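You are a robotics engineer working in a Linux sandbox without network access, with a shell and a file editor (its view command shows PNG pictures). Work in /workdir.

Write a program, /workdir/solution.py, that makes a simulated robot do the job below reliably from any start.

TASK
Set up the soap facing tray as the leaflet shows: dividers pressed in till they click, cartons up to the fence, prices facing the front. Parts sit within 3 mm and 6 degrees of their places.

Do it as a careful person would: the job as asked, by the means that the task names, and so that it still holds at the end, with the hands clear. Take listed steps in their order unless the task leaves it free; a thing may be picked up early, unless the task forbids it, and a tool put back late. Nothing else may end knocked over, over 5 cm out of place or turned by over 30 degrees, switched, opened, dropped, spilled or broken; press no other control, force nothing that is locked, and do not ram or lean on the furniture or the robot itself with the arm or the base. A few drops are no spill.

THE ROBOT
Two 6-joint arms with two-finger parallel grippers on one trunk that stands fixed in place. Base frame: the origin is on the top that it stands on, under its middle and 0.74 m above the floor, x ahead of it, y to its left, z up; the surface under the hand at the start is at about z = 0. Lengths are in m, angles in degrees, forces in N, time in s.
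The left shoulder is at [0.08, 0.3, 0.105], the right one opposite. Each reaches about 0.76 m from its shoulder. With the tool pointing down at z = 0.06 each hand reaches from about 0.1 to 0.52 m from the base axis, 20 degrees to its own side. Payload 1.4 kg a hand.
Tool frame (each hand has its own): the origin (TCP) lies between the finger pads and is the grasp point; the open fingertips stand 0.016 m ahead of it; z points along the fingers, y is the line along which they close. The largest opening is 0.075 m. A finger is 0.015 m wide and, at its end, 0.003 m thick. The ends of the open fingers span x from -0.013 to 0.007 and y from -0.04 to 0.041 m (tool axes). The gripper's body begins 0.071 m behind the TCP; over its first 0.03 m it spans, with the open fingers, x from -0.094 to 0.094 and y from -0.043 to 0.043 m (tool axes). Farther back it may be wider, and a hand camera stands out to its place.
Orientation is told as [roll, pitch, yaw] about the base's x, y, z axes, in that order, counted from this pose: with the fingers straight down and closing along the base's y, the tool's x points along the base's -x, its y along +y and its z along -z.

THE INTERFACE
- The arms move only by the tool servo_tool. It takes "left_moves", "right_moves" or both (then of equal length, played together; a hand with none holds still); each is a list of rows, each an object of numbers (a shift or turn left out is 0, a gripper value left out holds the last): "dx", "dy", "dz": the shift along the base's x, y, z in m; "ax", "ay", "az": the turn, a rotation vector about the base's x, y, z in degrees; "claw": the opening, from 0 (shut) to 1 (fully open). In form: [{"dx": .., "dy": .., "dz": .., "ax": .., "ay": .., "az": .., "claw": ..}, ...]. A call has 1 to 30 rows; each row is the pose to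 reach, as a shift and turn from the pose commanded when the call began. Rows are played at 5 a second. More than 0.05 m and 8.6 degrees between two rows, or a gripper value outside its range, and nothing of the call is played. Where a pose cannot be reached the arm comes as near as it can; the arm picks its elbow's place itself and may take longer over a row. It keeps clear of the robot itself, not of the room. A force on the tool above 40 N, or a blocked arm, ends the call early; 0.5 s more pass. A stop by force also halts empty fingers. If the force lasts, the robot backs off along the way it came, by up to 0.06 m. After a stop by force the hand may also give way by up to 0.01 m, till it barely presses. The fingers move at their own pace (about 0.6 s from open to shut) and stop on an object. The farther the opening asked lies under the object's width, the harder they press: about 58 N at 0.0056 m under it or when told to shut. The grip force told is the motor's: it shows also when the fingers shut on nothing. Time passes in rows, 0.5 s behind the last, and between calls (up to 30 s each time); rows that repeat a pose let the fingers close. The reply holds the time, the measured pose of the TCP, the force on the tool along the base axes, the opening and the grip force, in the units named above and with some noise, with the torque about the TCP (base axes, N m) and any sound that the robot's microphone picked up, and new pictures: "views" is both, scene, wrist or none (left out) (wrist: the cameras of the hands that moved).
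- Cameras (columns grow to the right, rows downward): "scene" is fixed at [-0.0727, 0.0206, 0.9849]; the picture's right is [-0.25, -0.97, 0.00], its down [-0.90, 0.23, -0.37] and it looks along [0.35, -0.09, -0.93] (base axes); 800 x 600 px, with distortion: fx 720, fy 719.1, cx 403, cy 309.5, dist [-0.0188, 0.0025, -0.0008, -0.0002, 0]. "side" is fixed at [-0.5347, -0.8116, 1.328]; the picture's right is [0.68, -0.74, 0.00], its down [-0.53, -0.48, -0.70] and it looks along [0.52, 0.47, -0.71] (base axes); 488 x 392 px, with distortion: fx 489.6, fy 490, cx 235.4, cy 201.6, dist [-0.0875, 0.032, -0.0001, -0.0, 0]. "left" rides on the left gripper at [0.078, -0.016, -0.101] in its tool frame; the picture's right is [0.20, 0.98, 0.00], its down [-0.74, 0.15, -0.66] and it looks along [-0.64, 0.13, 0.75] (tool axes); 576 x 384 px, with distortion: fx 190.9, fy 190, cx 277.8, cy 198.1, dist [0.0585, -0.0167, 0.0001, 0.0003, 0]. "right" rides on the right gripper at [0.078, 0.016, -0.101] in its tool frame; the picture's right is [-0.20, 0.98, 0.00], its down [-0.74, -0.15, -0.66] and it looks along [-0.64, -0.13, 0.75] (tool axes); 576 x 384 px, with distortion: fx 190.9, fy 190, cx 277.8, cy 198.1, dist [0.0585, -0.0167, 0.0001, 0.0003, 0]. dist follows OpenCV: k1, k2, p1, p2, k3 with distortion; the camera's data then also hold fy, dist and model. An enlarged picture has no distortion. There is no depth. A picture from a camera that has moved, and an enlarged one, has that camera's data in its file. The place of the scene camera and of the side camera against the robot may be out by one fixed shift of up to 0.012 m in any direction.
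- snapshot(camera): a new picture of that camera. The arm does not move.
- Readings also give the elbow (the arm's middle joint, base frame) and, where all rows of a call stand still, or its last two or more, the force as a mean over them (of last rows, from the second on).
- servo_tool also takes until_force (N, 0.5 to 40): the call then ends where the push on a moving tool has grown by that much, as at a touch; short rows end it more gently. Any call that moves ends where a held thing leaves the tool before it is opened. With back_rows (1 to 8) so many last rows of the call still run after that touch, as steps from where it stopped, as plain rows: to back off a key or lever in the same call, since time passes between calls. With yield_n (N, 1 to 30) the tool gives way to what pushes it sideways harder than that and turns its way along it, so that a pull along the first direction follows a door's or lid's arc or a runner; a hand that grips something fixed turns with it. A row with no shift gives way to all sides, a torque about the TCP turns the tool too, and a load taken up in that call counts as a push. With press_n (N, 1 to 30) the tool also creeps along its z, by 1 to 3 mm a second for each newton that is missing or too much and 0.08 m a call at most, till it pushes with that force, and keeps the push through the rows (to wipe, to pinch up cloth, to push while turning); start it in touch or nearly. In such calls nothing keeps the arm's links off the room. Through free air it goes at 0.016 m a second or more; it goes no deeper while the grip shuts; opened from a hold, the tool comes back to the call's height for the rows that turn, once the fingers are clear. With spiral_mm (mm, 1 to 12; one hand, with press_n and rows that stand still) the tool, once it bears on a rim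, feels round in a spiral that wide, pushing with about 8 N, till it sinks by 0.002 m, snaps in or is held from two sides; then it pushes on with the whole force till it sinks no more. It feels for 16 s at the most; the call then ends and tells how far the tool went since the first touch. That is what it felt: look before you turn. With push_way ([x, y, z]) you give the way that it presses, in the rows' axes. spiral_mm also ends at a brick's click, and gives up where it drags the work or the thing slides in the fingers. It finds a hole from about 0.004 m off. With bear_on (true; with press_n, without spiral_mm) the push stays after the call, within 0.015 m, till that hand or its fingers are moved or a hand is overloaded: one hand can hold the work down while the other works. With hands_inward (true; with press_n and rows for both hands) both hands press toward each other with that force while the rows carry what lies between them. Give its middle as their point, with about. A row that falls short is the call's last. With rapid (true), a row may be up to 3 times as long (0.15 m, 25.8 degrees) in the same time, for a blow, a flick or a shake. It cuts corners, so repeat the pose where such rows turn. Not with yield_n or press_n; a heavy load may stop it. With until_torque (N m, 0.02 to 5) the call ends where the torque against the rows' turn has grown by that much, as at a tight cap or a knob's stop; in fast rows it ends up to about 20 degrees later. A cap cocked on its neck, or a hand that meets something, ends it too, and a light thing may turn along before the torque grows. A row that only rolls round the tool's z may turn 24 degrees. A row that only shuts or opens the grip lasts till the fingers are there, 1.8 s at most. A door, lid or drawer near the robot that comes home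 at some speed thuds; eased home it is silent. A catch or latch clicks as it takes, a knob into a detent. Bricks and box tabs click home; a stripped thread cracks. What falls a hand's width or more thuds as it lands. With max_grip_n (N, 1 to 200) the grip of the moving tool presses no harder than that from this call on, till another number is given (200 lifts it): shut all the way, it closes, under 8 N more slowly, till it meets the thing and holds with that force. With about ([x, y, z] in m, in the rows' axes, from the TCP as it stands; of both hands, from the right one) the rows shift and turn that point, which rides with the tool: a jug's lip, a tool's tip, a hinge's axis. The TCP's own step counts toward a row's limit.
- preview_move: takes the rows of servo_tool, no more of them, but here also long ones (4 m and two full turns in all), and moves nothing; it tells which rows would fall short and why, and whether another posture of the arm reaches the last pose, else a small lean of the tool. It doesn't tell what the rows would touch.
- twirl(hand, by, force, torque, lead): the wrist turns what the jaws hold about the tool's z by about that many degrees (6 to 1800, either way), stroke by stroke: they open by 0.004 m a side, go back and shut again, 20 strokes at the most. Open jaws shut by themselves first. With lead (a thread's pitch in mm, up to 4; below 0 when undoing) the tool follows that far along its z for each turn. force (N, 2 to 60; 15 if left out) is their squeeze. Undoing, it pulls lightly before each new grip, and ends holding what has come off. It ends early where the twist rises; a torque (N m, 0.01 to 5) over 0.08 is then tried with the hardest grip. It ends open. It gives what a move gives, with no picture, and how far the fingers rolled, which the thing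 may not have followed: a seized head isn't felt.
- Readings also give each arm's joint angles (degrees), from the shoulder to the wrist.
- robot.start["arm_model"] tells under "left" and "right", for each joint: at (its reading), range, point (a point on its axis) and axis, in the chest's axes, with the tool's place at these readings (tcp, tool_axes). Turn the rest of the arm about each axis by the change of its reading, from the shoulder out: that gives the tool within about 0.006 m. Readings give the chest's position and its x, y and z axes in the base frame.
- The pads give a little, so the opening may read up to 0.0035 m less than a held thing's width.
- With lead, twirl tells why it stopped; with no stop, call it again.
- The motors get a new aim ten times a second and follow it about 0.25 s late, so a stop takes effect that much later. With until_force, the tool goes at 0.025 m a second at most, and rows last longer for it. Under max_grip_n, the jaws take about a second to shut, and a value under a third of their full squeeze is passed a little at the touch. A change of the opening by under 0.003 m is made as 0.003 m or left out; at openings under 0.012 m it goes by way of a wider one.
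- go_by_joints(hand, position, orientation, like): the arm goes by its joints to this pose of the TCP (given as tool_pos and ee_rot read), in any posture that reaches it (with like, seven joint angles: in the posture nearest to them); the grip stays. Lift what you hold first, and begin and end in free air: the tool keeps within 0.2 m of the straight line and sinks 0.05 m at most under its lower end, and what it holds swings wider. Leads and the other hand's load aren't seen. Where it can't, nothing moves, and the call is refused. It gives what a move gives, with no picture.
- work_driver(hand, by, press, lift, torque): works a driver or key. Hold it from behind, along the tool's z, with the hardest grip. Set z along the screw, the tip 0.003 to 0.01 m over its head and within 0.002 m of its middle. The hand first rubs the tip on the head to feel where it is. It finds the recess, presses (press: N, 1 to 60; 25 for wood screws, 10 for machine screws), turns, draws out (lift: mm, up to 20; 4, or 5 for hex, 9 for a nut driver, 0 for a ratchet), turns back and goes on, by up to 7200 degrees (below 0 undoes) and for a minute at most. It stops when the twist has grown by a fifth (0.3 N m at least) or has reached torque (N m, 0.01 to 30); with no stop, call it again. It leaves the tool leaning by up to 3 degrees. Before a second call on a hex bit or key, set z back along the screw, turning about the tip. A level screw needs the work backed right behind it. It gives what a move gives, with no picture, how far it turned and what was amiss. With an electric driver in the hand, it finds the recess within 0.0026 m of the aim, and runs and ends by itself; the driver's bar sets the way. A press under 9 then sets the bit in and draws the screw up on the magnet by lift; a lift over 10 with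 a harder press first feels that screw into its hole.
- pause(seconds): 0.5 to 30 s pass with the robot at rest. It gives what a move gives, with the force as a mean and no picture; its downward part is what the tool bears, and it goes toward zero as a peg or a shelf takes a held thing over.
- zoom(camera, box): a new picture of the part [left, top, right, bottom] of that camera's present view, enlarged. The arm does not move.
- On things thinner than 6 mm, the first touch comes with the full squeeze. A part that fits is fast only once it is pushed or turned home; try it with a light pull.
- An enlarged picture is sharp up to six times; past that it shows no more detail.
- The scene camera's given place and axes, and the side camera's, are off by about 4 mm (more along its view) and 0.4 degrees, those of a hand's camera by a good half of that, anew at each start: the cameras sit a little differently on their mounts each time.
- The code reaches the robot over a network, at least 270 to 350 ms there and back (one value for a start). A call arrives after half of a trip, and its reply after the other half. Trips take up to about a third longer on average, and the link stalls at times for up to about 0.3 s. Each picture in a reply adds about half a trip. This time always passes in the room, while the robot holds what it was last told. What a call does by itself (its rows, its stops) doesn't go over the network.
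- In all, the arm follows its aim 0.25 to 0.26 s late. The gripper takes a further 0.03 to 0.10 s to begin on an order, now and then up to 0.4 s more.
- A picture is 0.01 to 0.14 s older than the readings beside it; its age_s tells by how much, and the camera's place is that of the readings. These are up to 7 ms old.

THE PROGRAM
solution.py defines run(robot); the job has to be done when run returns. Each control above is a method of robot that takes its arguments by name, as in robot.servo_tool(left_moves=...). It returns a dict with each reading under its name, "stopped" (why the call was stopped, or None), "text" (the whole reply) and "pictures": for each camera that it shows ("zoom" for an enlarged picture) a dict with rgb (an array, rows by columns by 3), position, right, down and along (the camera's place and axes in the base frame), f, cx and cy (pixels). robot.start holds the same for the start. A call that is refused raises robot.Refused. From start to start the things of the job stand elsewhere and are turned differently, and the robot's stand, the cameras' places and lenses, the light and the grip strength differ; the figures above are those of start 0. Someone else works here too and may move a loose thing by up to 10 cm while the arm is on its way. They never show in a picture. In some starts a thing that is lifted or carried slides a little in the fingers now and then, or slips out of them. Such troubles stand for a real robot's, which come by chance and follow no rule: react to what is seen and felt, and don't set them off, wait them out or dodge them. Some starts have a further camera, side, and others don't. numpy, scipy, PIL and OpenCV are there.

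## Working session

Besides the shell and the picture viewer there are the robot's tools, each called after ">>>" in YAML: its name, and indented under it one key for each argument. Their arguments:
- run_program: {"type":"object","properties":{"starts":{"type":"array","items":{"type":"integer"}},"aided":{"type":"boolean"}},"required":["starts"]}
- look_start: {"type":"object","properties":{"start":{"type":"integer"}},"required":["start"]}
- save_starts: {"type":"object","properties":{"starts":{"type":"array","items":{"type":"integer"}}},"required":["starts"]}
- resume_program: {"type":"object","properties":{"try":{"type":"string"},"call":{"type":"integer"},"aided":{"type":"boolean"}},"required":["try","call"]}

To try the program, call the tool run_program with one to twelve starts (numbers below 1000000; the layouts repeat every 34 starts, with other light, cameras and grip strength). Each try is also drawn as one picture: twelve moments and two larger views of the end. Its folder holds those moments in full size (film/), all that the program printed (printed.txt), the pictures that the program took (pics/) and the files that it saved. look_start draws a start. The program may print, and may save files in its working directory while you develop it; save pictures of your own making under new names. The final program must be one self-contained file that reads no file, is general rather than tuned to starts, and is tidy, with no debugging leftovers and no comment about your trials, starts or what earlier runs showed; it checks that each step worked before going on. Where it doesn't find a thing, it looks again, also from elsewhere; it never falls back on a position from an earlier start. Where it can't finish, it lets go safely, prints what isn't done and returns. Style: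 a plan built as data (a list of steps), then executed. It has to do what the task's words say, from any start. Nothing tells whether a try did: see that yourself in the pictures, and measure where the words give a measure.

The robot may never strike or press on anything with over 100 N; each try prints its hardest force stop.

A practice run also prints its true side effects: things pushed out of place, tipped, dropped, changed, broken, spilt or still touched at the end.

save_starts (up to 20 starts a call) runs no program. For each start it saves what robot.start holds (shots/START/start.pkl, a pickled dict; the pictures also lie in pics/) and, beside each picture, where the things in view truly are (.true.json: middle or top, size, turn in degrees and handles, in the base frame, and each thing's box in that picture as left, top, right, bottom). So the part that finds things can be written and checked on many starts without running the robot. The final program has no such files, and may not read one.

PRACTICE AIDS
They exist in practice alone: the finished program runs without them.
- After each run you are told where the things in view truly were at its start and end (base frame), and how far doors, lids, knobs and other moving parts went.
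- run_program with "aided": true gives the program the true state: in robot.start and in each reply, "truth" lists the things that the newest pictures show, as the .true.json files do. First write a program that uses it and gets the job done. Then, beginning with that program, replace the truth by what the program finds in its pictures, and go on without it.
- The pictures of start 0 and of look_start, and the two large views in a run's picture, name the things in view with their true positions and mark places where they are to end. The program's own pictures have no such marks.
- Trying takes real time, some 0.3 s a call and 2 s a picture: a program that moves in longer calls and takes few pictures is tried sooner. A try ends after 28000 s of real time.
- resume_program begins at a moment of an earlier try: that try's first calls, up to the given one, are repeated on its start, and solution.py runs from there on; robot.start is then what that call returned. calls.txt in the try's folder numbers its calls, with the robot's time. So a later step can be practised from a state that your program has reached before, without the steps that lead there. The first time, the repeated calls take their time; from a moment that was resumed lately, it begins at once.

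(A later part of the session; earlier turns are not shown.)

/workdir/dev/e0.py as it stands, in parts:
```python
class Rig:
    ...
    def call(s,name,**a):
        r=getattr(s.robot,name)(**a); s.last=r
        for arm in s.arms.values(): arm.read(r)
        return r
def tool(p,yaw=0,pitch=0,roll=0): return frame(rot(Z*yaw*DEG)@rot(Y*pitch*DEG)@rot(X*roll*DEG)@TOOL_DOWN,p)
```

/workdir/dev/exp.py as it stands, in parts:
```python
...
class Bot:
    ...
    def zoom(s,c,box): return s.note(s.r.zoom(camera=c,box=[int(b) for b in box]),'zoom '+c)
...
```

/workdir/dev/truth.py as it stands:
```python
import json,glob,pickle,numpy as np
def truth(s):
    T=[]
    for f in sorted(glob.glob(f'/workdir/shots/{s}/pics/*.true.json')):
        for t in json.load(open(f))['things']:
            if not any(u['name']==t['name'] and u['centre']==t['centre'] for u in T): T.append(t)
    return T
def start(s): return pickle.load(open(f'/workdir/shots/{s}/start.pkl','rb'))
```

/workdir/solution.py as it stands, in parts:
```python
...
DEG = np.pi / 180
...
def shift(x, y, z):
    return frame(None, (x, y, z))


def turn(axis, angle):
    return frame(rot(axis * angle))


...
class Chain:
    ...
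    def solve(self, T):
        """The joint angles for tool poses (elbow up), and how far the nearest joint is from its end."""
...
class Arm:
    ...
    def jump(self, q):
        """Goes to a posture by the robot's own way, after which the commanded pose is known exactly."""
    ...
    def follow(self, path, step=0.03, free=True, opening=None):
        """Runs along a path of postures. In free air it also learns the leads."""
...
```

```bash
cd /workdir; cat src/g_arm.py dev/head.py dev/e0.py dev/lib.py dev/t_find.py
```

```text
# ---------------------------------------------------------------- the arms

class Trouble(Exception):
    """A step did not go as planned; the things have to be looked at again."""


class Offset:
    """A Kalman filter for how the tool truly lies against its reading.

    Its states: the joints' offsets, their sag, a shift and turn of the foot, a shift in the tool,
    and a further offset of each joint that holds only near the last posture."""

    SPREAD = np.r_[[1.3 * DEG] * 6, [0.6 * DEG] * 4, [6 * MM] * 3, [0.3 * DEG] * 3, [1.2 * MM] * 3, [0.22 * DEG] * 6]

    def __init__(self, chain, q):
        self.chain, self.last = chain, q
        self.state, self.cover = np.zeros(len(self.SPREAD)), np.diag(self.SPREAD ** 2)

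    def basis(self, q):
        T, points, axes = self.chain.forward(q)
        J = np.c_[cross(axes, T[:3, 3] - points), axes].T
        lever = cross(T[:3, 3] - 0.1 * T[:3, 2] - points[1:5], -Z)
        sag = J[:, 1:5] * (lever * axes[1:5]).sum(1) / (0.4, 0.3, 0.1, 0.1)
        foot = np.r_[cross(np.eye(3), T[:3, 3] - points[0]).T, np.eye(3)]
        return np.c_[J, sag, np.eye(6, 3), foot, np.r_[T[:3, :3], np.zeros((3, 3))], J]

    def fade(self, q):
        return np.r_[np.ones(len(self.SPREAD) - 6), np.full(6, np.exp(-norm(q - self.last) ** 2))]

    def at(self, q):
        return self.basis(q) @ (self.state * self.fade(q))

    def expect(self, q):
        """Moves the filter to this posture; gives the covariance of the offset there."""
        fade, H = self.fade(q), self.basis(q)
        fresh = (1 - fade ** 2) * self.SPREAD ** 2
        fresh[-6:] += (0.06 * DEG) ** 2
        self.state, self.cover, self.last = self.state * fade, self.cover * np.outer(fade, fade) + np.diag(fresh), q
        return H @ self.cover @ H.T

    def learn(self, change, cover):
        """Takes in what a picture made of the expected offset: its change and its new covariance."""
        H = self.basis(self.last)
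        before = H @ self.cover @ H.T
        gain = self.cover @ H.T @ np.linalg.inv(before)
        self.state = self.state + gain @ change
        self.cover = self.cover - gain @ (before - cover) @ gain.T


class Arm:
    """Moves one arm. Its joints stick, so each is commanded ahead of its goal by a lead that is learnt on the way."""

    STIFFNESS = np.array([80, 80, 80, 40, 20, 10.0])
    FULL = 0.075

    def __init__(self, rig, side):
        start = rig.robot.start
        self.rig, self.side, self.sign = rig, side, 1 if side == "left" else -1
        self.chain = Chain(start, side)
        self.read(start)
        self.mount = self.given_mount = inv(self.reading) @ View(start["pictures"][side]).given
        self.offset = Offset(self.chain, self.q)
        self.aim, self.in_step = self.q, False
        self.ahead = np.array([0.3, 0.65, 1.0, 0.35, 0.35, 0.45]) * DEG
        self.behind = np.array([-0.3, -1.3, -0.6, -0.75, -0.35, -0.45]) * DEG
        self.load, self.grip, self.parked = None, np.eye(4), False

    def read(self, reply):
        if f"{self.side}_tool_pos" in reply:
            turned = Rotation.from_euler("xyz", reply[f"{self.side}_ee_rot"], degrees=True).as_matrix()
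            self.reading = frame(turned @ TOOL_DOWN, reply[f"{self.side}_tool_pos"])
            self.q = self.chain.solve(self.reading)[0]
            self.opening = reply[f"{self.side}_gripper_width"]
            self.force = np.array(reply[f"{self.side}_contact_force"])

    @property
    def pose(self):
        return moved(self.reading, self.offset.at(self.q))

    def joints(self, T):
        """The readings that put the tool at these true poses (which lie close together), and their margins."""
        first = T.reshape(-1, 4, 4)[0]
        q = self.chain.solve(first)[0]
        for _ in range(2):
            back = -self.offset.at(q)
            q = self.chain.solve(moved(first, back))[0]
        T = T.copy()
        T[..., :3, 3] += back[:3]
        T[..., :3, :3] = rot(back[3:]) @ T[..., :3, :3]
        return self.chain.solve(T)

    def jump(self, q):
        """Goes to a posture by the robot's own way, after which the commanded pose is known exactly."""
        T = self.chain.pose(q)
        angles = Rotation.from_matrix(T[:3, :3] @ TOOL_DOWN).as_euler("xyz", degrees=True)
        like = np.zeros(7)
        like[self.chain.used] = q / DEG
        self.rig.call("go_by_joints", hand=self.side, position=T[:3, 3].tolist(), orientation=angles.tolist(), like=like.tolist())
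        self.aim, self.in_step, self.parked = q, True, False

    def play(self, aims, opening=None, **options):
        """Commands these postures, one a row. Gives the replies' text."""
        aims, text = np.clip(aims, self.chain.lo + 0.003, self.chain.hi - 0.003), ""
        for first in range(0, len(aims), 30):
            origin, rows = self.chain.pose(self.aim), []
            for T in self.chain.pose(aims[first:first + 30]):
                d = gap(origin, T)
                rows.append(dict(zip(("dx", "dy", "dz", "ax", "ay", "az"), np.r_[d[:3], d[3:] / DEG].tolist())))
                if opening is not None:
                    rows[-1]["claw"] = float(np.clip(opening / self.FULL, 0, 1))
            reply = self.rig.call("servo_tool", **{f"{self.side}_moves": rows}, **options)
            self.aim, self.parked, text = aims[first:first + 30][-1], False, text + reply["text"]
            if reply["stopped"]:
                self.aim, self.in_step = self.q, False
                raise Trouble(f"the {self.side} arm was stopped: {reply['stopped']}")
        return text

    def spaced(self, path, step):
        """Postures along a path, at most `step` apart at the tool and closer at both ends."""
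        path = np.vstack([self.q, path])
        poses = self.chain.pose(path)
        steps = [gap(a, b) for a, b in zip(poses, poses[1:])]
        along = np.r_[0, np.cumsum([max(norm(d[:3]), 0.33 * norm(d[3:]), 1e-7) for d in steps])]
        count = int(along[-1] / step) + 1
        pace = np.minimum(np.minimum(np.arange(count + 2) + 1, count + 2 - np.arange(count + 2)), 2) if count > 1 else np.ones(1)
        marks = along[-1] * np.cumsum(pace) / pace.sum()
        return np.array([np.interp(marks, along, joint) for joint in path.T]).T

    def follow(self, path, step=0.03, free=True, opening=None):
        """Runs along a path of postures. In free air it also learns the leads."""
        postures, lead, stands, aims = self.spaced(path, step), self.aim - self.q, self.q, []
        began, way = self.q, np.zeros(6)
        for q in postures:
            due = np.abs(q - stands) > 0.03 * DEG
            way = np.where(due, np.sign(q - stands), way)
            lead = np.where(due, np.where(way > 0, self.ahead, self.behind), lead)
            stands = np.where(due, q, stands)
            aims.append(stands + lead)
        text = self.play(self.bridged(aims) + [aims[-1]], opening)
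        if free:
            self.learn_leads(way, stands - self.q, norm(self.q - began))
        return text

    def bridged(self, aims):
        """The aims with further ones put in wherever a row would be too long."""
        rows = [self.aim]
        for q in aims:
            d = gap(self.chain.pose(rows[-1]), self.chain.pose(q))
            rows += list(np.linspace(rows[-1], q, 2 + int(max(norm(d[:3]) / 0.045, norm(d[3:]) / (7.6 * DEG))))[1:])
        return rows[1:]

    def learn_leads(self, way, short, distance):
        """A joint that ended short of its goal needs more lead that way; after a long move, the other lead shifts too."""
        surprise, shared = np.clip(short, -DEG, DEG) * np.abs(way), 0.6 * min(1.0, distance / 0.3)
        self.ahead = self.ahead + surprise * np.where(way > 0, 1, shared)
        self.behind = np.minimum(self.behind + surprise * np.where(way > 0, shared, 1), self.ahead - 0.1 * DEG)

    def line(self, T, step=0.008, free=True, opening=None):
        """Takes the tool straight to a true pose."""
        here = self.pose
        d = gap(here, T)
        count = int(max(norm(d[:3]) / 0.01, norm(d[3:]) / (3 * DEG))) + 1
        ways = [self.joints(moved(here, d * (k + 1) / count)) for k in range(count)]
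        if min(margin for _, margin in ways) < -0.5 * DEG:
            raise Trouble(f"the {self.side} arm cannot keep a straight line there")
        return self.follow([q for q, _ in ways], step, free, opening)
import pickle as _pk, time as _tm
_LOG=[]; SCORES=[]
def trace(*a):
    with open('trace.txt','a') as f: print(*a,file=f)
class Rig:
    def __init__(s,robot):
        s.robot=robot; s.arms={h:Arm(s,h) for h in('left','right')}
    def call(s,name,**a):
        r=getattr(s.robot,name)(**a); s.last=r
        for arm in s.arms.values(): arm.read(r)
        return r
def tool(p,yaw=0,pitch=0,roll=0): return frame(rot(Z*yaw*DEG)@rot(Y*pitch*DEG)@rot(X*roll*DEG)@TOOL_DOWN,p)
import glob,sys,time,pickle,json
sys.path.insert(0,'/workdir/dev')
SCORES=[]
def trace(*a):
    if len(sys.argv)==2: print(*a)
for _f in sorted(glob.glob('/workdir/src/*.py')): exec(compile(open(_f).read(),_f,'exec'))
from mont import mont
from truth import truth,start
def overlay(view,things,chosen=None,scale=1,gamma=1.0,im=None,col=(0,255,0)):
    if im is None:
        im=(255*(view.rgb[...,::-1]/255.)**gamma).astype(np.uint8)
        im=cv2.resize(im,None,fx=scale,fy=scale,interpolation=cv2.INTER_CUBIC)
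    e=Edges(view,things,chosen or things,pitch=2)
    for u in e.uv:
        x,y=np.rint((u+.5)*scale-.5).astype(int); im[y:y+1+(scale>1),x:x+1+(scale>1)]=col
    return im
def true_things(T):
    out=[]
    for t in T:
        n=t['name']; c=t['centre']; P=shift(*c)@turn(Z,t['yaw']*DEG)
        if 'base' in n: out.append(Thing('tray',shift(c[0],c[1],0)@turn(Z,t['yaw']*DEG)))
        elif 'ticket' in n: out.append(Thing(n.split()[0]+' ticket',P@turn(X,-t['tilt']*DEG)))
        elif 'carton' in n: out.append(Thing(n.split()[0]+' carton',P))
        else: out.append(Thing(n.split()[-1],P))
    return out
from lib import *
def blockers(st):
    B=[]
    for h,cy in (('left',-16),('right',16)):
        ch=Chain(st,h); T=frame(Rotation.from_euler('xyz',st[h+'_ee_rot'],degrees=True).as_matrix()@TOOL_DOWN,st[h+'_tool_pos'])
        B+=[Thing('arm',np.eye(4),arm_shape(ch,ch.solve(T)[0])),Thing('hand',T,Shape(body_solids(cy,.075)+[s for k in SIDES for s in finger_solids(k,.075,1)]))]
    return B
out=[]
for s in map(int,sys.argv[1:]):
    st=start(s); v=View(st['pictures']['scene']); B=blockers(st); W=World(); t0=time.time(); S=W.search(v,B); dt=time.time()-t0
    T=true_things(truth(s)); off=np.median([min((u.place-t.place for u in W.named(t.name)),key=norm) for t in T if W.named(t.name)],0)
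    msg=''
    for t in T:
        c=[u for u in W.named(t.name) if norm(u.place-off-t.place)<.012]
        if not c: msg+=f' MISS {t.name}({S.agreement(t,B)[1]:.1f})'
        else:
            a=wrap(heading(c[0].pose[:,0])-heading(t.pose[:,0]))/DEG
            if t.name not in('sled','tray'): a=(a+90)%180-90
            if abs(a)>4: msg+=f' YAW {t.name} {a:.0f}'
    for u in W.things:
        if u.name not in('divider','rack','rail','stand','leaflet') and not [t for t in T if t.name==u.name and norm(u.place-off-t.place)<.012]: msg+=f' FALSE {u.name}'
    msg+=''.join(' no '+g[0] for g in GROUPS if not W.named(g[0]))
    L=W.named('leaflet'); print(s,f'{dt:.0f}s',np.round(L[0].place[:2]-T[0].place[:2],2) if L else '',round(heading(L[0].pose[:,0])/DEG) if L else '',msg,flush=True)
    im=overlay(v,W.things+B,W.things); im[~S.open]=im[~S.open]*.75; out.append(im)
mont(out[:6],'/workdir/v/a.png',min(3,len(out)),1 if len(out)==1 else .66)
for n in sorted({n for n,_ in SCORES}): print(n,np.round(sorted(s[0] for m,s in SCORES if m==n and s)[:4],2),end='; ')
print()
```

```bash
cd /workdir; cat dev/e1.py dev/e2.py dev/truth.py dev/mont.py dev/exp.py; ls v runs/009_start3 runs/009_start3/pics | head -80; cat runs/009_start3/printed.txt | head -30
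```

```text
class Rig:
    def __init__(s,robot):
        s.robot=robot; s.arms={h:Arm(s,h) for h in('left','right')}
    def call(s,name,**a):
        r=getattr(s.robot,name)(**a); s.last=r
        for arm in s.arms.values(): arm.read(r)
        return r
def tool(p,yaw=0,pitch=0,roll=0): return frame(rot(Z*yaw*DEG)@rot(Y*pitch*DEG)@rot(X*roll*DEG)@TOOL_DOWN,p)
def run(robot):
    rig=Rig(robot); rng=np.random.default_rng(1); L=[]
    def note(a,tag,goal):
        r=rig.last; L.append(dict(h=a.side,tag=tag,q=a.q,aim=a.aim,goal=goal,w=np.r_[a.force,r[a.side+'_torque']],ahead=a.ahead,behind=a.behind,t=r['time_s']))
    for h,a in rig.arms.items():
        a.jump(a.chain.solve(tool([.33,.3*a.sign,.16],0,-15))[0])
        for k in range(7):
            while 1:
                T=tool([rng.uniform(.2,.42),a.sign*rng.uniform(.05,.4),rng.uniform(.15,.17)],rng.uniform(-60,60),rng.uniform(-35,0))
                q,m=a.chain.solve(T)
                if m>.1: break
            a.follow(np.linspace(a.q,q,10)); note(a,'far',q)
            for d in ([0,0,0],[0,0,0],[0,0,-.02],[0,0,0],list(rng.normal(size=3)*.002),[0,0,0],[0,0,0],[0,0,-.015]):
                T=moved(T,d); a.line(T); note(a,'line%d'%round(norm(d)*1000) if norm(d) else 'again',a.chain.solve(T)[0])
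        a.jump(a.chain.solve(tool([.06,.55*a.sign,.17],90*a.sign,-15))[0])
    _pk.dump(L,open('log.pkl','wb'))
def run(robot):
    rig=Rig(robot); rng=np.random.default_rng(1); L=[]
    def note(a,tag):
        r=rig.last; L.append(dict(h=a.side,tag=tag,q=a.q,aim=a.aim,w=np.r_[a.force,r[a.side+'_torque']],t=r['time_s']))
    for h,a in rig.arms.items():
        q0=a.chain.solve(tool([.36,.12*a.sign,.13],0,-20))[0]; a.jump(q0); note(a,'start')
        st=np.array([.06,.14,.14,.1,.08,.08])*DEG
        if h=='left':
            for k in list(range(1,15))+list(range(13,-15,-1))+list(range(-13,8)):
                a.play([q0+k*st]); note(a,'step')
                rig.call('pause',seconds=.5); note(a,'wait')
        else:
            for k in range(60):
                a.play([q0+rng.uniform(-1,1,6)*st*10]); note(a,'step')
                rig.call('pause',seconds=.5); note(a,'wait')
        a.jump(a.chain.solve(tool([.06,.55*a.sign,.17],90*a.sign,-15))[0])
    _pk.dump(L,open('log.pkl','wb'))
import json,glob,pickle,numpy as np
def truth(s):
    T=[]
    for f in sorted(glob.glob(f'/workdir/shots/{s}/pics/*.true.json')):
        for t in json.load(open(f))['things']:
            if not any(u['name']==t['name'] and u['centre']==t['centre'] for u in T): T.append(t)
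    return T
def start(s): return pickle.load(open(f'/workdir/shots/{s}/start.pkl','rb'))
import sys, cv2, numpy as np
def mont(files, out, cols, scale=1.0):
    ims=[cv2.imread(f) if isinstance(f,str) else f for f in files]
    ims=[cv2.resize(i,None,fx=scale,fy=scale,interpolation=cv2.INTER_AREA if scale<1 else cv2.INTER_CUBIC) for i in ims]
    h=max(i.shape[0] for i in ims); w=max(i.shape[1] for i in ims)
    rows=(len(ims)+cols-1)//cols
    M=np.zeros((rows*h,cols*w,3),np.uint8)
    for k,i in enumerate(ims):
        r,c=divmod(k,cols); M[r*h:r*h+i.shape[0],c*w:c*w+i.shape[1]]=i
    cv2.imwrite(out,M)
if __name__=='__main__':
    mont(sys.argv[4:],sys.argv[1],int(sys.argv[2]),float(sys.argv[3]))
import pickle,time
class Bot:
    def __init__(s,robot):
        s.r=robot; s.last=robot.start; s.log=[]; s.aim={h:s.pose(h) for h in('left','right')}; s.ch={h:Chain(robot.start,h) for h in s.aim}
        s.note(robot.start,'start')
    def pose(s,h): return frame(Rotation.from_euler('xyz',s.last[h+'_ee_rot'],degrees=True).as_matrix()@TOOL_DOWN,s.last[h+'_tool_pos'])
    def note(s,r,tag=None):
        if 'left_tool_pos' in r: s.last=r
        s.log.append({k:v for k,v in r.items() if k!='pictures'}|{'tag':tag,'aim':dict(s.aim),'pose':{h:s.pose(h) for h in s.aim},'last':{k:v for k,v in s.last.items() if k not in('pictures','truth','text','arm_model')},'pictures':{c:dict(p) for c,p in r.get('pictures',{}).items()}})
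        return r
    def jump(s,h,T):
        q,m=s.ch[h].solve(T)
        if m<0.01: print('unreachable',m); return None
        o=Rotation.from_matrix(T[:3,:3]@TOOL_DOWN).as_euler('xyz',degrees=True)
        s.aim[h]=T
        r=s.note(s.r.go_by_joints(hand=h,position=list(map(float,T[:3,3])),orientation=list(map(float,o)),like=list(map(float,np.insert(q/DEG,2,0)))),'jump')
        s.show(h,r); return r
    def show(s,h,r): print(h,'err',np.round(gap(s.aim[h],s.pose(h))*[1e3,1e3,1e3,57.3,57.3,57.3],1),'F',r[h+'_contact_force'],r['stopped'],r['time_s'])
    def rows(s,h,Ts,claw=None,tag='rows',**kw):
        rows=[]
        for T in Ts:
            d=gap(s.aim[h],T); row=dict(zip(['dx','dy','dz','ax','ay','az'],map(float,np.r_[d[:3],d[3:]/DEG])))
            if claw is not None: row['claw']=claw
            rows.append(row)
        s.aim[h]=Ts[-1]
        r=s.note(s.r.servo_tool(**{h+'_moves':rows},**kw),tag); s.show(h,r); return r
    def line(s,h,T,step=0.02,hold=1,**kw):
        d=gap(s.aim[h],T); n=int(max(1,np.ceil(norm(d[:3])/step),np.ceil(norm(d[3:])/(7*DEG))))
        return s.rows(h,[moved(s.aim[h],d*min(1,(i+1)/n)) for i in range(n+hold)],**kw)
    def snap(s,c): return s.note(s.r.snapshot(camera=c),'snap '+c)
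    def zoom(s,c,box): return s.note(s.r.zoom(camera=c,box=[int(b) for b in box]),'zoom '+c)
    def save(s): pickle.dump(s.log,open('log.pkl','wb'))
def tool(p,yaw=0,pitch=0,roll=0): return frame(rot(Z*yaw*DEG)@rot(Y*pitch*DEG)@rot(X*roll*DEG)@TOOL_DOWN,p)
def things_of(r):
    T=r['truth']; return T['things'] if isinstance(T,dict) else T
runs/009_start3:
calls.txt
film
film.png
log.pkl
pics
printed.txt
solution.py

runs/009_start3/pics:
000_left.json
000_left.png
000_right.json
000_right.png
000_scene.json
000_scene.png
000_side.json
000_side.png

v:
a.png
b.png
c.png
cams.pkl
f1.txt
f2.txt
scenes.pkl
```

View /workdir/start0/pics/000_scene.png

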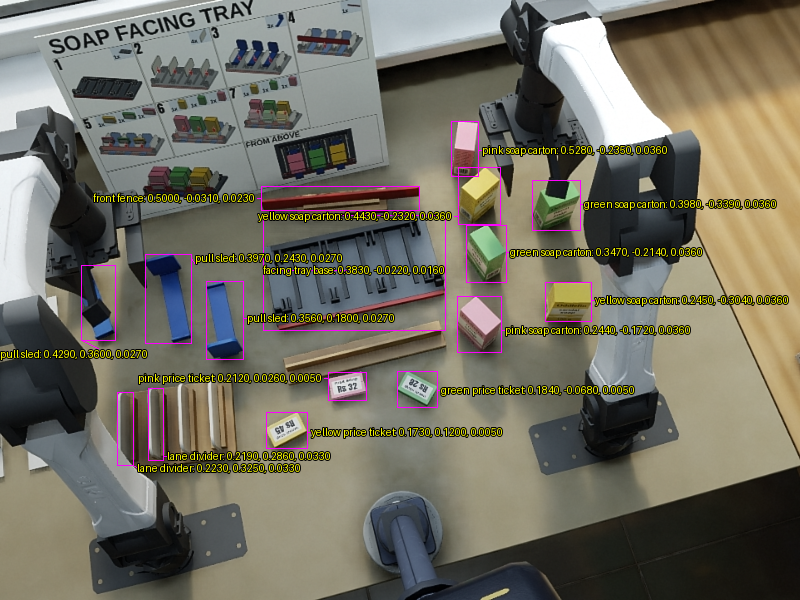

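View /workdir/start0/pics/000_side.png

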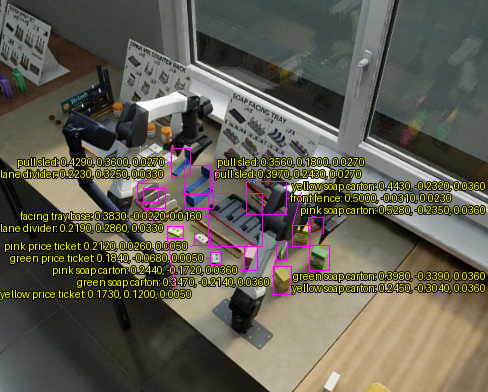

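```bash
cd /workdir; ls runs/003_start0/pics runs/004_start0/pics | head -90; python -c "
import sys; sys.path.insert(0,'dev')
from truth import *
for t in truth(0)[:20]: print(t)
st=start(0); print({k:v for k,v in st.items() if k not in ('pictures','arm_model','text')}); print(st['arm_model']['left'])
"
```

```text
runs/003_start0/pics:
000_left.json
000_left.png
000_right.json
000_right.png
000_scene.json
000_scene.png
000_side.json
000_side.png
001_zoom.json
001_zoom.png
002_zoom.json
002_zoom.png
003_zoom.json
003_zoom.png
004_zoom.json
004_zoom.png
005_zoom.json
005_zoom.png
006_zoom.json
006_zoom.png
007_zoom.json
007_zoom.png
008_zoom.json
008_zoom.png
009_zoom.json
009_zoom.png
010_zoom.json
010_zoom.png
011_zoom.json
011_zoom.png
013_zoom.json
013_zoom.png
014_zoom.json
014_zoom.png

runs/004_start0/pics:
000_left.json
000_left.png
000_right.json
000_right.png
000_scene.json
000_scene.png
000_side.json
000_side.png
005_left.json
005_left.png
007_zoom.json
007_zoom.png
011_left.json
011_left.png
013_zoom.json
013_zoom.png
017_left.json
017_left.png
019_zoom.json
019_zoom.png
023_left.json
023_left.png
025_zoom.json
025_zoom.png
030_left.json
030_left.png
031_zoom.json
031_zoom.png
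036_left.json
036_left.png
037_zoom.json
037_zoom.png
042_left.json
042_left.png
043_zoom.json
043_zoom.png
048_left.json
048_left.png
049_zoom.json
049_zoom.png
{'name': 'facing tray base', 'centre': [0.383, -0.022, 0.016], 'size': [0.25, 0.135, 0.032], 'yaw': -91.0, 'tilt': 0, 'foot_top_z': [0.0, 0.032], 'box': [-34, -11, 102, 149]}
{'name': 'pull sled', 'centre': [0.429, 0.36, 0.027], 'size': [0.042, 0.114, 0.054], 'yaw': -77.0, 'tilt': 0, 'foot_top_z': [0.0, 0.054], 'box': [305, 114, 344, 224]}
{'name': 'pull sled', 'centre': [0.397, 0.243, 0.027], 'size': [0.042, 0.114, 0.054], 'yaw': -88.0, 'tilt': 0, 'foot_top_z': [0.0, 0.054], 'box': [207, 51, 247, 193]}
{'name': 'pull sled', 'centre': [0.356, 0.18, 0.027], 'size': [0.042, 0.114, 0.054], 'yaw': 91.0, 'tilt': 0, 'foot_top_z': [0.0, 0.054], 'box': [118, -11, 183, 130]}
{'name': 'front fence', 'centre': [0.5, -0.031, 0.023], 'size': [0.24, 0.004, 0.025], 'yaw': -99.0, 'tilt': 0, 'foot_top_z': [0.01, 0.035], 'box': [-35, 163, 109, 204]}
{'name': 'pink price ticket', 'centre': [0.212, 0.026, 0.005], 'size': [0.048, 0.01, 0.031], 'yaw': -92.0, 'tilt': 90, 'foot_top_z': [0.0, 0.01]}
{'name': 'pink soap carton', 'centre': [0.244, -0.172, 0.036], 'size': [0.05, 0.03, 0.072], 'yaw': -153.0, 'tilt': 0, 'foot_top_z': [0.0, 0.072]}
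{'name': 'pink soap carton', 'centre': [0.528, -0.235, 0.036], 'size': [0.05, 0.03, 0.072], 'yaw': -23.0, 'tilt': 0, 'foot_top_z': [0.0, 0.072]}
{'name': 'green price ticket', 'centre': [0.184, -0.068, 0.005], 'size': [0.048, 0.01, 0.031], 'yaw': 47.0, 'tilt': 90, 'foot_top_z': [0.0, 0.01]}
{'name': 'green soap carton', 'centre': [0.398, -0.339, 0.036], 'size': [0.05, 0.03, 0.072], 'yaw': -81.0, 'tilt': 0, 'foot_top_z': [0.0, 0.072]}
{'name': 'green soap carton', 'centre': [0.347, -0.214, 0.036], 'size': [0.05, 0.03, 0.072], 'yaw': 16.0, 'tilt': 0, 'foot_top_z': [0.0, 0.072]}
{'name': 'yellow price ticket', 'centre': [0.173, 0.12, 0.005], 'size': [0.048, 0.01, 0.031], 'yaw': 104.0, 'tilt': 90, 'foot_top_z': [0.0, 0.01]}
{'name': 'yellow soap carton', 'centre': [0.245, -0.304, 0.036], 'size': [0.05, 0.03, 0.072], 'yaw': 74.0, 'tilt': 0, 'foot_top_z': [0.0, 0.072]}
{'name': 'yellow soap carton', 'centre': [0.443, -0.232, 0.036], 'size': [0.05, 0.03, 0.072], 'yaw': -61.0, 'tilt': 0, 'foot_top_z': [0.0, 0.072]}
{'name': 'lane divider', 'centre': [0.223, 0.325, 0.033], 'size': [0.004, 0.092, 0.046], 'yaw': -96.0, 'tilt': 0, 'foot_top_z': [0.01, 0.056]}
{'name': 'lane divider', 'centre': [0.219, 0.286, 0.033], 'size': [0.004, 0.092, 0.046], 'yaw': -96.0, 'tilt': 0, 'foot_top_z': [0.01, 0.056]}
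{'stopped': None, 'time_s': 0.0, 'left_tool_pos': [0.3921, 0.2951, 0.1135], 'left_ee_rot': [-0.5, 2.0, 0.1], 'left_contact_force': [-0.8, -0.3, -0.3], 'left_torque': [-0.03, 0.02, -0.03], 'left_gripper_width': 0.075, 'left_grip_force': 0.0, 'left_joint angles': [0.5, 25.2, 0.0, 76.6, 80.2, 89.5, 0.7], 'left_elbow': [0.192, 0.2991, 0.3441], 'right_tool_pos': [0.398, -0.2953, 0.1191], 'right_ee_rot': [0.4, 1.6, -0.1], 'right_contact_force': [-0.2, -0.6, -1.1], 'right_torque': [0.01, -0.02, 0.03], 'right_gripper_width': 0.075, 'right_grip_force': 0.1, 'right_joint angles': [0.5, 26.3, 0.0, 73.7, 81.6, 89.5, 0.6], 'right_elbow': [0.1969, -0.2992, 0.342], 'chest position': [-0.0, -0.0001, 0.1051], 'chest axes': [[1.0, 0.0, 0.0], [0.0, 1.0, 0.0], [0.0, 0.0, 1.0]]}
{'at': [0.51, 25.22, 0.0, 76.62, 80.18, 89.52, 0.66], 'range': [[-148.0, 173.0], [-88.0, 118.0], [0.0, 0.0], [2.0, 175.0], [-88.0, 88.0], [2.0, 178.0], [-118.0, 118.0]], 'point': [[0.06, 0.3, -0.0409], [0.08, 0.2998, 0.0], [0.08, 0.2998, 0.0], [0.1925, 0.2988, 0.2389], [0.4446, 0.2966, 0.2473], [0.4814, 0.2963, 0.172], [0.4407, 0.2963, 0.1381]], 'axis': [[0.0, 0.0, -1.0], [0.0089, 1.0, 0.0], [0.0, 0.0, 0.0], [0.0089, 1.0, 0.0], [0.0089, 1.0, 0.0], [0.9993, -0.0089, -0.0352], [0.0353, 0.0081, 0.9993]], 'slides': [False, False, False, False, False, False, False], 'tcp': [0.3921, 0.2951, 0.0087], 'tool_axes': [[-0.9994, -0.0026, 0.0353], [-0.0029, 1.0, -0.008], [-0.0353, -0.0081, -0.9993]]}
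```

```bash
cd /workdir; python dev/mont.py v/a.png 2 0.9 runs/003_start0/pics/001_zoom.png runs/003_start0/pics/002_zoom.png runs/003_start0/pics/003_zoom.png runs/003_start0/pics/004_zoom.png; python - <<'E'
import cv2,glob,json
for f in sorted(glob.glob('/workdir/runs/003_start0/pics/*zoom.png')): print(f[-12:],cv2.imread(f).shape, json.load(open(f[:-3]+'json')).get('f'))
E
cat runs/003_start0/calls.txt
```

```text
001_zoom.png (602, 800, 3) 1545.6
002_zoom.png (602, 800, 3) 3164.9
003_zoom.png (602, 800, 3) 3186.8
004_zoom.png (602, 800, 3) 3172.2
005_zoom.png (602, 800, 3) 3192.6
006_zoom.png (602, 800, 3) 2161.2
007_zoom.png (602, 800, 3) 4322.4
008_zoom.png (602, 800, 3) 4326.0
009_zoom.png (602, 800, 3) 3810.8
010_zoom.png (602, 800, 3) 3317.7
011_zoom.png (602, 800, 3) 3026.2
013_zoom.png (602, 800, 3) 2875.2
014_zoom.png (602, 800, 3) 3085.2
1 0.2 s zoom
2 0.7 s zoom
3 1.2 s zoom
4 1.7 s zoom
5 2.2 s zoom
6 2.7 s zoom
7 3.2 s zoom
8 3.7 s zoom
9 4.2 s zoom
10 4.7 s zoom
11 5.2 s zoom
12 5.6 s zoom
13 6.1 s zoom
```

View /workdir/v/a.png

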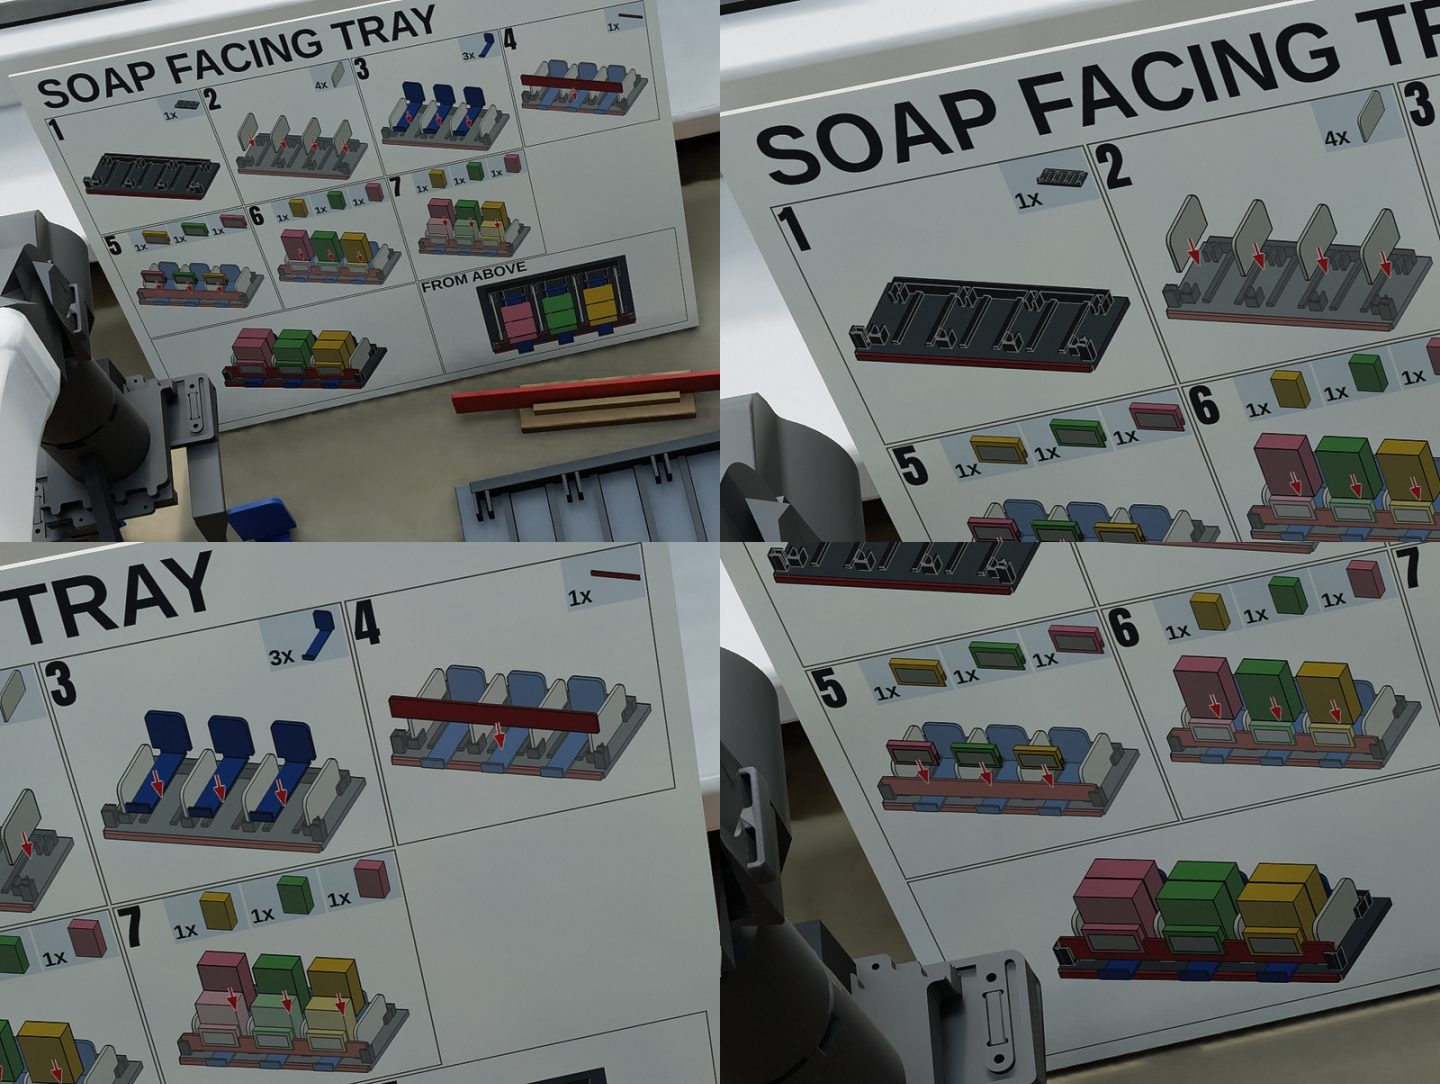

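```bash
cd /workdir; cat dev/plot.py; python - <<'E'
import pickle,numpy as np
np.set_printoptions(linewidth=200,suppress=True,precision=2)
L=pickle.load(open('runs/009_start3/log.pkl','rb'))
L=[l for l in L if l['h']=='left' and l['tag']!='step']
q0=L[0]['aim']
for l in L[::2]: print(np.degrees(l['aim']-q0),np.degrees(l['q']-q0),l['w'][:3])
E
```

```text
import numpy as np,cv2
def plot(series,title='',size=(420,300),lines=True):
    im=np.full((size[1],size[0],3),255,np.uint8); P=np.vstack([np.c_[x,y] for x,y in series]); lo,hi=P.min(0),P.max(0); hi=np.maximum(hi,lo+1e-6)
    f=lambda x,y:np.c_[35+(np.asarray(x)-lo[0])/(hi[0]-lo[0])*(size[0]-45),size[1]-20-(np.asarray(y)-lo[1])/(hi[1]-lo[1])*(size[1]-40)].astype(np.int32)
    cv2.polylines(im,[f([lo[0],hi[0]],[0,0]),f([0,0],[lo[1],hi[1]])],False,(200,200,200))
    for (x,y),c in zip(series,[(255,0,0),(0,0,255),(0,150,0),(0,150,200),(150,0,150)]):
        p=f(x,y)
        if lines: cv2.polylines(im,[p],False,c)
        for u in p: cv2.circle(im,tuple(u),2,c,-1)
    for t,u in ((title,(60,12)),(f'{hi[1]:.2f}',(0,24)),(f'{lo[1]:.2f}',(0,size[1]-22)),(f'{lo[0]:.2f}',(30,size[1]-4)),(f'{hi[0]:.2f}',(size[0]-45,size[1]-4))): cv2.putText(im,t,u,0,.4,(0,0,0))
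    return im
[0. 0. 0. 0. 0. 0.] [-0.3   0.86 -0.95  0.32 -0.6  -0.24] [ 4.  -2.6  2.4]
[0.12 0.28 0.28 0.2  0.16 0.16] [ 0.01  0.73  0.17  0.09 -0.34 -0.1 ] [ 4.  -2.8  2. ]
[0.24 0.56 0.56 0.4  0.32 0.32] [ 0.14  0.74  0.12  0.36 -0.12  0.26] [-0.5  1.2  0.4]
[0.36 0.84 0.84 0.6  0.48 0.48] [0.39 0.81 0.16 0.53 0.32 0.35] [ 1.7 -0.7  1.8]
[0.48 1.12 1.12 0.8  0.64 0.64] [0.38 0.78 0.55 0.64 0.31 0.52] [ 2.7 -0.7  3.6]
[0.6 1.4 1.4 1.  0.8 0.8] [0.43 0.82 1.4  0.63 0.39 0.43] [-0.8  0.5 -0.1]
[0.72 1.68 1.68 1.2  0.96 0.96] [0.62 0.95 1.44 0.9  0.7  0.78] [1.1 0.4 2. ]
[0.84 1.96 1.96 1.4  1.12 1.12] [0.69 1.31 1.91 0.85 0.99 1.08] [-0.3  0.1  1.8]
[0.72 1.68 1.68 1.2  0.96 0.96] [0.66 1.37 1.96 1.04 0.89 1.  ] [-0.3  0.6  0. ]
[0.6 1.4 1.4 1.  0.8 0.8] [0.63 1.48 1.54 1.22 0.87 1.05] [-0.6  0.3 -0.5]
[0.48 1.12 1.12 0.8  0.64 0.64] [0.58 1.38 1.61 0.97 0.83 0.76] [ 0.   0.1 -0.7]
[0.36 0.84 0.84 0.6  0.48 0.48] [0.37 1.37 1.32 0.94 0.48 0.78] [-0.2  0.7 -2.2]
[0.24 0.56 0.56 0.4  0.32 0.32] [0.37 1.27 0.98 0.76 0.46 0.59] [ 1.1 -1.2 -0.4]
[0.12 0.28 0.28 0.2  0.16 0.16] [0.34 1.12 0.62 0.73 0.34 0.57] [ 0.5 -1.  -1.8]
[0. 0. 0. 0. 0. 0.] [0.05 0.67 0.36 0.3  0.05 0.  ] [ 1.1 -2.1 -0.4]
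[-0.12 -0.28 -0.28 -0.2  -0.16 -0.16] [ 0.08  0.57  0.07  0.3  -0.01  0.06] [ 0.2 -0.5 -1. ]
[-0.24 -0.56 -0.56 -0.4  -0.32 -0.32] [-0.17  0.05 -0.04 -0.18 -0.08 -0.19] [ 1.  -1.  -0.5]
[-0.36 -0.84 -0.84 -0.6  -0.48 -0.48] [-0.25 -0.04 -0.45 -0.22 -0.19 -0.17] [-0.5  0.7 -3.5]
[-0.48 -1.12 -1.12 -0.8  -0.64 -0.64] [-0.34 -0.32 -0.58 -0.35 -0.34 -0.55] [-0.3 -0.9 -2.7]
[-0.6 -1.4 -1.4 -1.  -0.8 -0.8] [-0.38 -0.48 -1.15 -0.6  -0.37 -0.5 ] [-1.2  0.  -2.7]
[-0.72 -1.68 -1.68 -1.2  -0.96 -0.96] [-0.47 -0.98 -1.17 -0.86 -0.51 -0.92] [-0.7 -0.3 -1.9]
[-0.84 -1.96 -1.96 -1.4  -1.12 -1.12] [-0.52 -1.16 -1.72 -0.86 -0.56 -0.84] [-1.4  0.8 -3.4]
[-0.72 -1.68 -1.68 -1.2  -0.96 -0.96] [-0.6  -1.21 -1.69 -0.98 -0.59 -0.85] [ 0.7 -1.5 -0.7]
[-0.6 -1.4 -1.4 -1.  -0.8 -0.8] [-0.48 -1.24 -1.63 -1.   -0.58 -0.82] [ 0.6 -0.3  0.5]
[-0.48 -1.12 -1.12 -0.8  -0.64 -0.64] [-0.49 -1.18 -1.4  -0.86 -0.65 -0.84] [ 1.1 -1.8  1.8]
[-0.36 -0.84 -0.84 -0.6  -0.48 -0.48] [-0.38 -1.12 -1.22 -0.56 -0.53 -0.82] [-0.7  0.6 -0.1]
[-0.24 -0.56 -0.56 -0.4  -0.32 -0.32] [-0.32 -1.13 -1.05 -0.6  -0.53 -0.64] [0.9 0.2 1.5]
[-0.12 -0.28 -0.28 -0.2  -0.16 -0.16] [-0.33 -0.83 -0.63 -0.37 -0.5  -0.47] [1.2 0.1 1.6]
[0. 0. 0. 0. 0. 0.] [-0.2  -0.64 -0.03 -0.31 -0.25 -0.18] [-0.9  1.4  1.3]
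[0.12 0.28 0.28 0.2  0.16 0.16] [-0.1  -0.17  0.03 -0.1  -0.01 -0.14] [-1.2  2.1  0.2]
[0.24 0.56 0.56 0.4  0.32 0.32] [0.15 0.21 0.38 0.44 0.12 0.23] [0.1 1.  0.7]
[0.36 0.84 0.84 0.6  0.48 0.48] [0.15 0.39 0.36 0.5  0.1  0.27] [0.8 0.6 1.3]
```

```bash
cd /workdir; cat > dev/e3.py <<'E'
def run(robot):
    rig=Rig(robot); D={}
    pic=lambda r,c:{k:(v if k!='rgb' else cv2.imencode('.png',v)[1]) for k,v in dict(r['pictures'][c]).items()}
    for h,a in rig.arms.items():
        a.jump(a.chain.solve(tool([.35,.3*a.sign,.2],0,-25))[0])
        D[h+'_fingers']=(pic(rig.call('zoom',camera=h,box=[130,130,430,330]),'zoom'),a.reading,a.opening)
        q=a.chain.solve(shift(.06,.3*a.sign,0)@turn(Z,105*DEG*a.sign)@tool([.25,0,.25],0,-30))[0]
        a.follow(np.linspace(a.q,q,10),.04); D[h]=(a.q,a.reading)
    D['scene']=pic(rig.call('snapshot',camera='scene'),'scene'); D['tiles']=[]
    for y in (0,170,340):
        for x in (0,180,360,550):
            D['tiles'].append(pic(rig.call('zoom',camera='scene',box=[x,y+20,x+250,y+208]),'zoom'))
    D['start']={k:v for k,v in robot.start.items() if k!='pictures'}
    D['start']['pictures']={c:pic(robot.start,c) for c in robot.start['pictures']}
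    _pk.dump(D,open('log.pkl','wb'))
E
cat src/[a-g]_*.py dev/head.py dev/e0.py dev/e3.py > solution.py; cat runs/003_start0/pics/002_zoom.json; cat runs/003_start0/pics/000_scene.json; df -h . | tail -1
```

```text
{"position": [-0.0727, 0.0206, 0.9849], "right": [-0.2508, -0.968, 0.0], "down": [-0.9006, 0.2333, -0.3667], "along": [0.355, -0.092, -0.9303], "f": 3164.9, "cx": 1605.7, "cy": 1337.1, "age_s": 0.126}{"position": [-0.0727, 0.0206, 0.9849], "right": [-0.2508, -0.968, 0.0], "down": [-0.9006, 0.2333, -0.3667], "along": [0.355, -0.092, -0.9303], "f": 720.0, "cx": 403.0, "cy": 309.5, "fy": 719.1, "dist": [-0.0188, 0.0025, -0.0008, -0.0002, 0], "model": "radial", "age_s": 0.108}/dev/vda        252G  2.3G   79G   3% /
```

>>> run_program:
  starts: [0,1,2]
  aided: true

```text
start 0: the program ran to its end; ended at 20 s after 19 calls; force stops 0; side effects: none; picture: runs/010_start0/film.png
truly, at the start (base frame, m): facing tray base middle [0.383, -0.022, 0.016], turned -91.0 degrees; pull sled middle [0.429, 0.36, 0.027], turned -77.0 degrees; pull sled middle [0.397, 0.243, 0.027], turned -88.0 degrees; pull sled middle [0.356, 0.18, 0.027], turned 91.0 degrees; front fence middle [0.5, -0.031, 0.023], turned -99.0 degrees; pink price ticket middle [0.212, 0.026, 0.005], turned -92.0 degrees; pink soap carton middle [0.244, -0.172, 0.036], turned -153.0 degrees; pink soap carton middle [0.528, -0.235, 0.036], turned -23.0 degrees; green price ticket middle [0.184, -0.068, 0.005], turned 47.0 degrees; green soap carton middle [0.398, -0.339, 0.036], turned -81.0 degrees; green soap carton middle [0.347, -0.214, 0.036], turned 16.0 degrees; yellow price ticket middle [0.173, 0.12, 0.005], turned 104.0 degrees; yellow soap carton middle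 [0.245, -0.304, 0.036], turned 74.0 degrees; yellow soap carton middle [0.443, -0.232, 0.036], turned -61.0 degrees; lane divider middle [0.223, 0.325, 0.033], turned -96.0 degrees; lane divider middle [0.219, 0.286, 0.033], turned -96.0 degrees
truly, at the end (base frame, m): facing tray base middle [0.383, -0.022, 0.016], turned -91.0 degrees; pull sled middle [0.429, 0.36, 0.027], turned -77.0 degrees; pull sled middle [0.397, 0.243, 0.027], turned -88.0 degrees; pull sled middle [0.356, 0.18, 0.027], turned 91.0 degrees; front fence middle [0.5, -0.031, 0.023], turned -99.0 degrees; pink price ticket middle [0.212, 0.026, 0.005], turned -92.0 degrees; pink soap carton middle [0.244, -0.172, 0.036], turned -153.0 degrees; pink soap carton middle [0.528, -0.235, 0.036], turned -23.0 degrees; green price ticket middle [0.184, -0.068, 0.005], turned 47.0 degrees; green soap carton middle [0.398, -0.339, 0.036], turned -81.0 degrees; green soap carton middle [0.347, -0.214, 0.036], turned 16.0 degrees; yellow price ticket middle [0.173, 0.12, 0.005], turned 104.0 degrees; yellow soap carton middle [0.245, -0.304, 0.036], turned 74.0 degrees; yellow soap carton middle [0.443, -0.232, 0.036], turned -61.0 degrees; lane divider middle [0.223, 0.325, 0.033], turned -96.0 degrees; lane divider middle [0.219, 0.286, 0.033], turned -96.0 degrees

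start 1: the program ran to its end; ended at 19 s after 19 calls; force stops 0; side effects: none; picture: runs/010_start1/film.png
truly, at the start (base frame, m): facing tray base middle [0.389, -0.033, 0.016], turned -86.0 degrees; pull sled middle [0.462, 0.317, 0.027], turned -79.0 degrees; pull sled middle [0.471, 0.244, 0.027], turned 85.0 degrees; pull sled middle [0.454, 0.175, 0.027], turned -84.0 degrees; front fence middle [0.505, -0.01, 0.023], turned -90.0 degrees; pink price ticket middle [0.18, 0.151, 0.005], turned -171.0 degrees; pink soap carton middle [0.178, -0.087, 0.036], turned -82.0 degrees; pink soap carton middle [0.525, -0.24, 0.036], turned -116.0 degrees; green price ticket middle [0.186, -0.242, 0.005], turned -159.0 degrees; green soap carton middle [0.404, -0.328, 0.036], turned -65.0 degrees; green soap carton middle [0.27, -0.173, 0.036], turned -82.0 degrees; yellow price ticket middle [0.188, 0.094, 0.005], turned 87.0 degrees; yellow soap carton middle [0.398, -0.246, 0.036], turned -106.0 degrees; yellow soap carton middle [0.526, -0.329, 0.036], turned -65.0 degrees; lane divider middle [0.238, 0.33, 0.033], turned -90.0 degrees; lane divider middle [0.239, 0.29, 0.033], turned -90.0 degrees
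truly, at the end (base frame, m): facing tray base middle [0.389, -0.033, 0.016], turned -86.0 degrees; pull sled middle [0.462, 0.317, 0.027], turned -79.0 degrees; pull sled middle [0.471, 0.244, 0.027], turned 85.0 degrees; pull sled middle [0.454, 0.175, 0.027], turned -84.0 degrees; front fence middle [0.505, -0.01, 0.023], turned -90.0 degrees; pink price ticket middle [0.18, 0.151, 0.005], turned -171.0 degrees; pink soap carton middle [0.178, -0.087, 0.036], turned -82.0 degrees; pink soap carton middle [0.525, -0.24, 0.036], turned -116.0 degrees; green price ticket middle [0.186, -0.242, 0.005], turned -159.0 degrees; green soap carton middle [0.404, -0.328, 0.036], turned -65.0 degrees; green soap carton middle [0.27, -0.173, 0.036], turned -82.0 degrees; yellow price ticket middle [0.188, 0.094, 0.005], turned 87.0 degrees; yellow soap carton middle [0.398, -0.246, 0.036], turned -106.0 degrees; yellow soap carton middle [0.526, -0.329, 0.036], turned -65.0 degrees; lane divider middle [0.238, 0.33, 0.033], turned -90.0 degrees; lane divider middle [0.239, 0.29, 0.033], turned -90.0 degrees

start 2: the program ran to its end; ended at 21 s after 19 calls; force stops 0; side effects: none; picture: runs/010_start2/film.png
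truly, at the start (base frame, m): facing tray base middle [0.366, 0.085, 0.016], turned -91.0 degrees; pull sled middle [0.551, 0.488, 0.027], turned 94.0 degrees; pull sled middle [0.463, 0.372, 0.027], turned -98.0 degrees; pull sled middle [0.449, 0.283, 0.027], turned -67.0 degrees; front fence middle [0.489, 0.082, 0.023], turned -81.0 degrees; pink price ticket middle [0.341, -0.088, 0.005], turned -94.0 degrees; pink soap carton middle [0.251, -0.079, 0.036], turned -68.0 degrees; pink soap carton middle [0.577, -0.094, 0.036], turned 83.0 degrees; green price ticket middle [0.365, -0.291, 0.005], turned -88.0 degrees; green soap carton middle [0.507, -0.122, 0.036], turned -59.0 degrees; green soap carton middle [0.42, -0.119, 0.036], turned -112.0 degrees; yellow price ticket middle [0.168, 0.185, 0.005], turned 128.0 degrees; yellow soap carton middle [0.215, -0.222, 0.036], turned -65.0 degrees; yellow soap carton middle [0.36, -0.172, 0.036], turned -103.0 degrees; lane divider middle [0.298, 0.399, 0.033], turned -108.0 degrees; lane divider middle [0.286, 0.361, 0.033], turned -108.0 degrees
truly, at the end (base frame, m): facing tray base middle [0.366, 0.085, 0.016], turned -91.0 degrees; pull sled middle [0.551, 0.488, 0.027], turned 94.0 degrees; pull sled middle [0.463, 0.372, 0.027], turned -98.0 degrees; pull sled middle [0.449, 0.283, 0.027], turned -67.0 degrees; front fence middle [0.489, 0.082, 0.023], turned -81.0 degrees; pink price ticket middle [0.341, -0.088, 0.005], turned -94.0 degrees; pink soap carton middle [0.251, -0.079, 0.036], turned -68.0 degrees; pink soap carton middle [0.577, -0.094, 0.036], turned 83.0 degrees; green price ticket middle [0.365, -0.291, 0.005], turned -88.0 degrees; green soap carton middle [0.507, -0.122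, 0.036], turned -59.0 degrees; green soap carton middle [0.42, -0.119, 0.036], turned -112.0 degrees; yellow price ticket middle [0.168, 0.185, 0.005], turned 128.0 degrees; yellow soap carton middle [0.215, -0.222, 0.036], turned -65.0 degrees; yellow soap carton middle [0.36, -0.172, 0.036], turned -103.0 degrees; lane divider middle [0.298, 0.399, 0.033], turned -108.0 degrees; lane divider middle [0.286, 0.361, 0.033], turned -108.0 degrees
```

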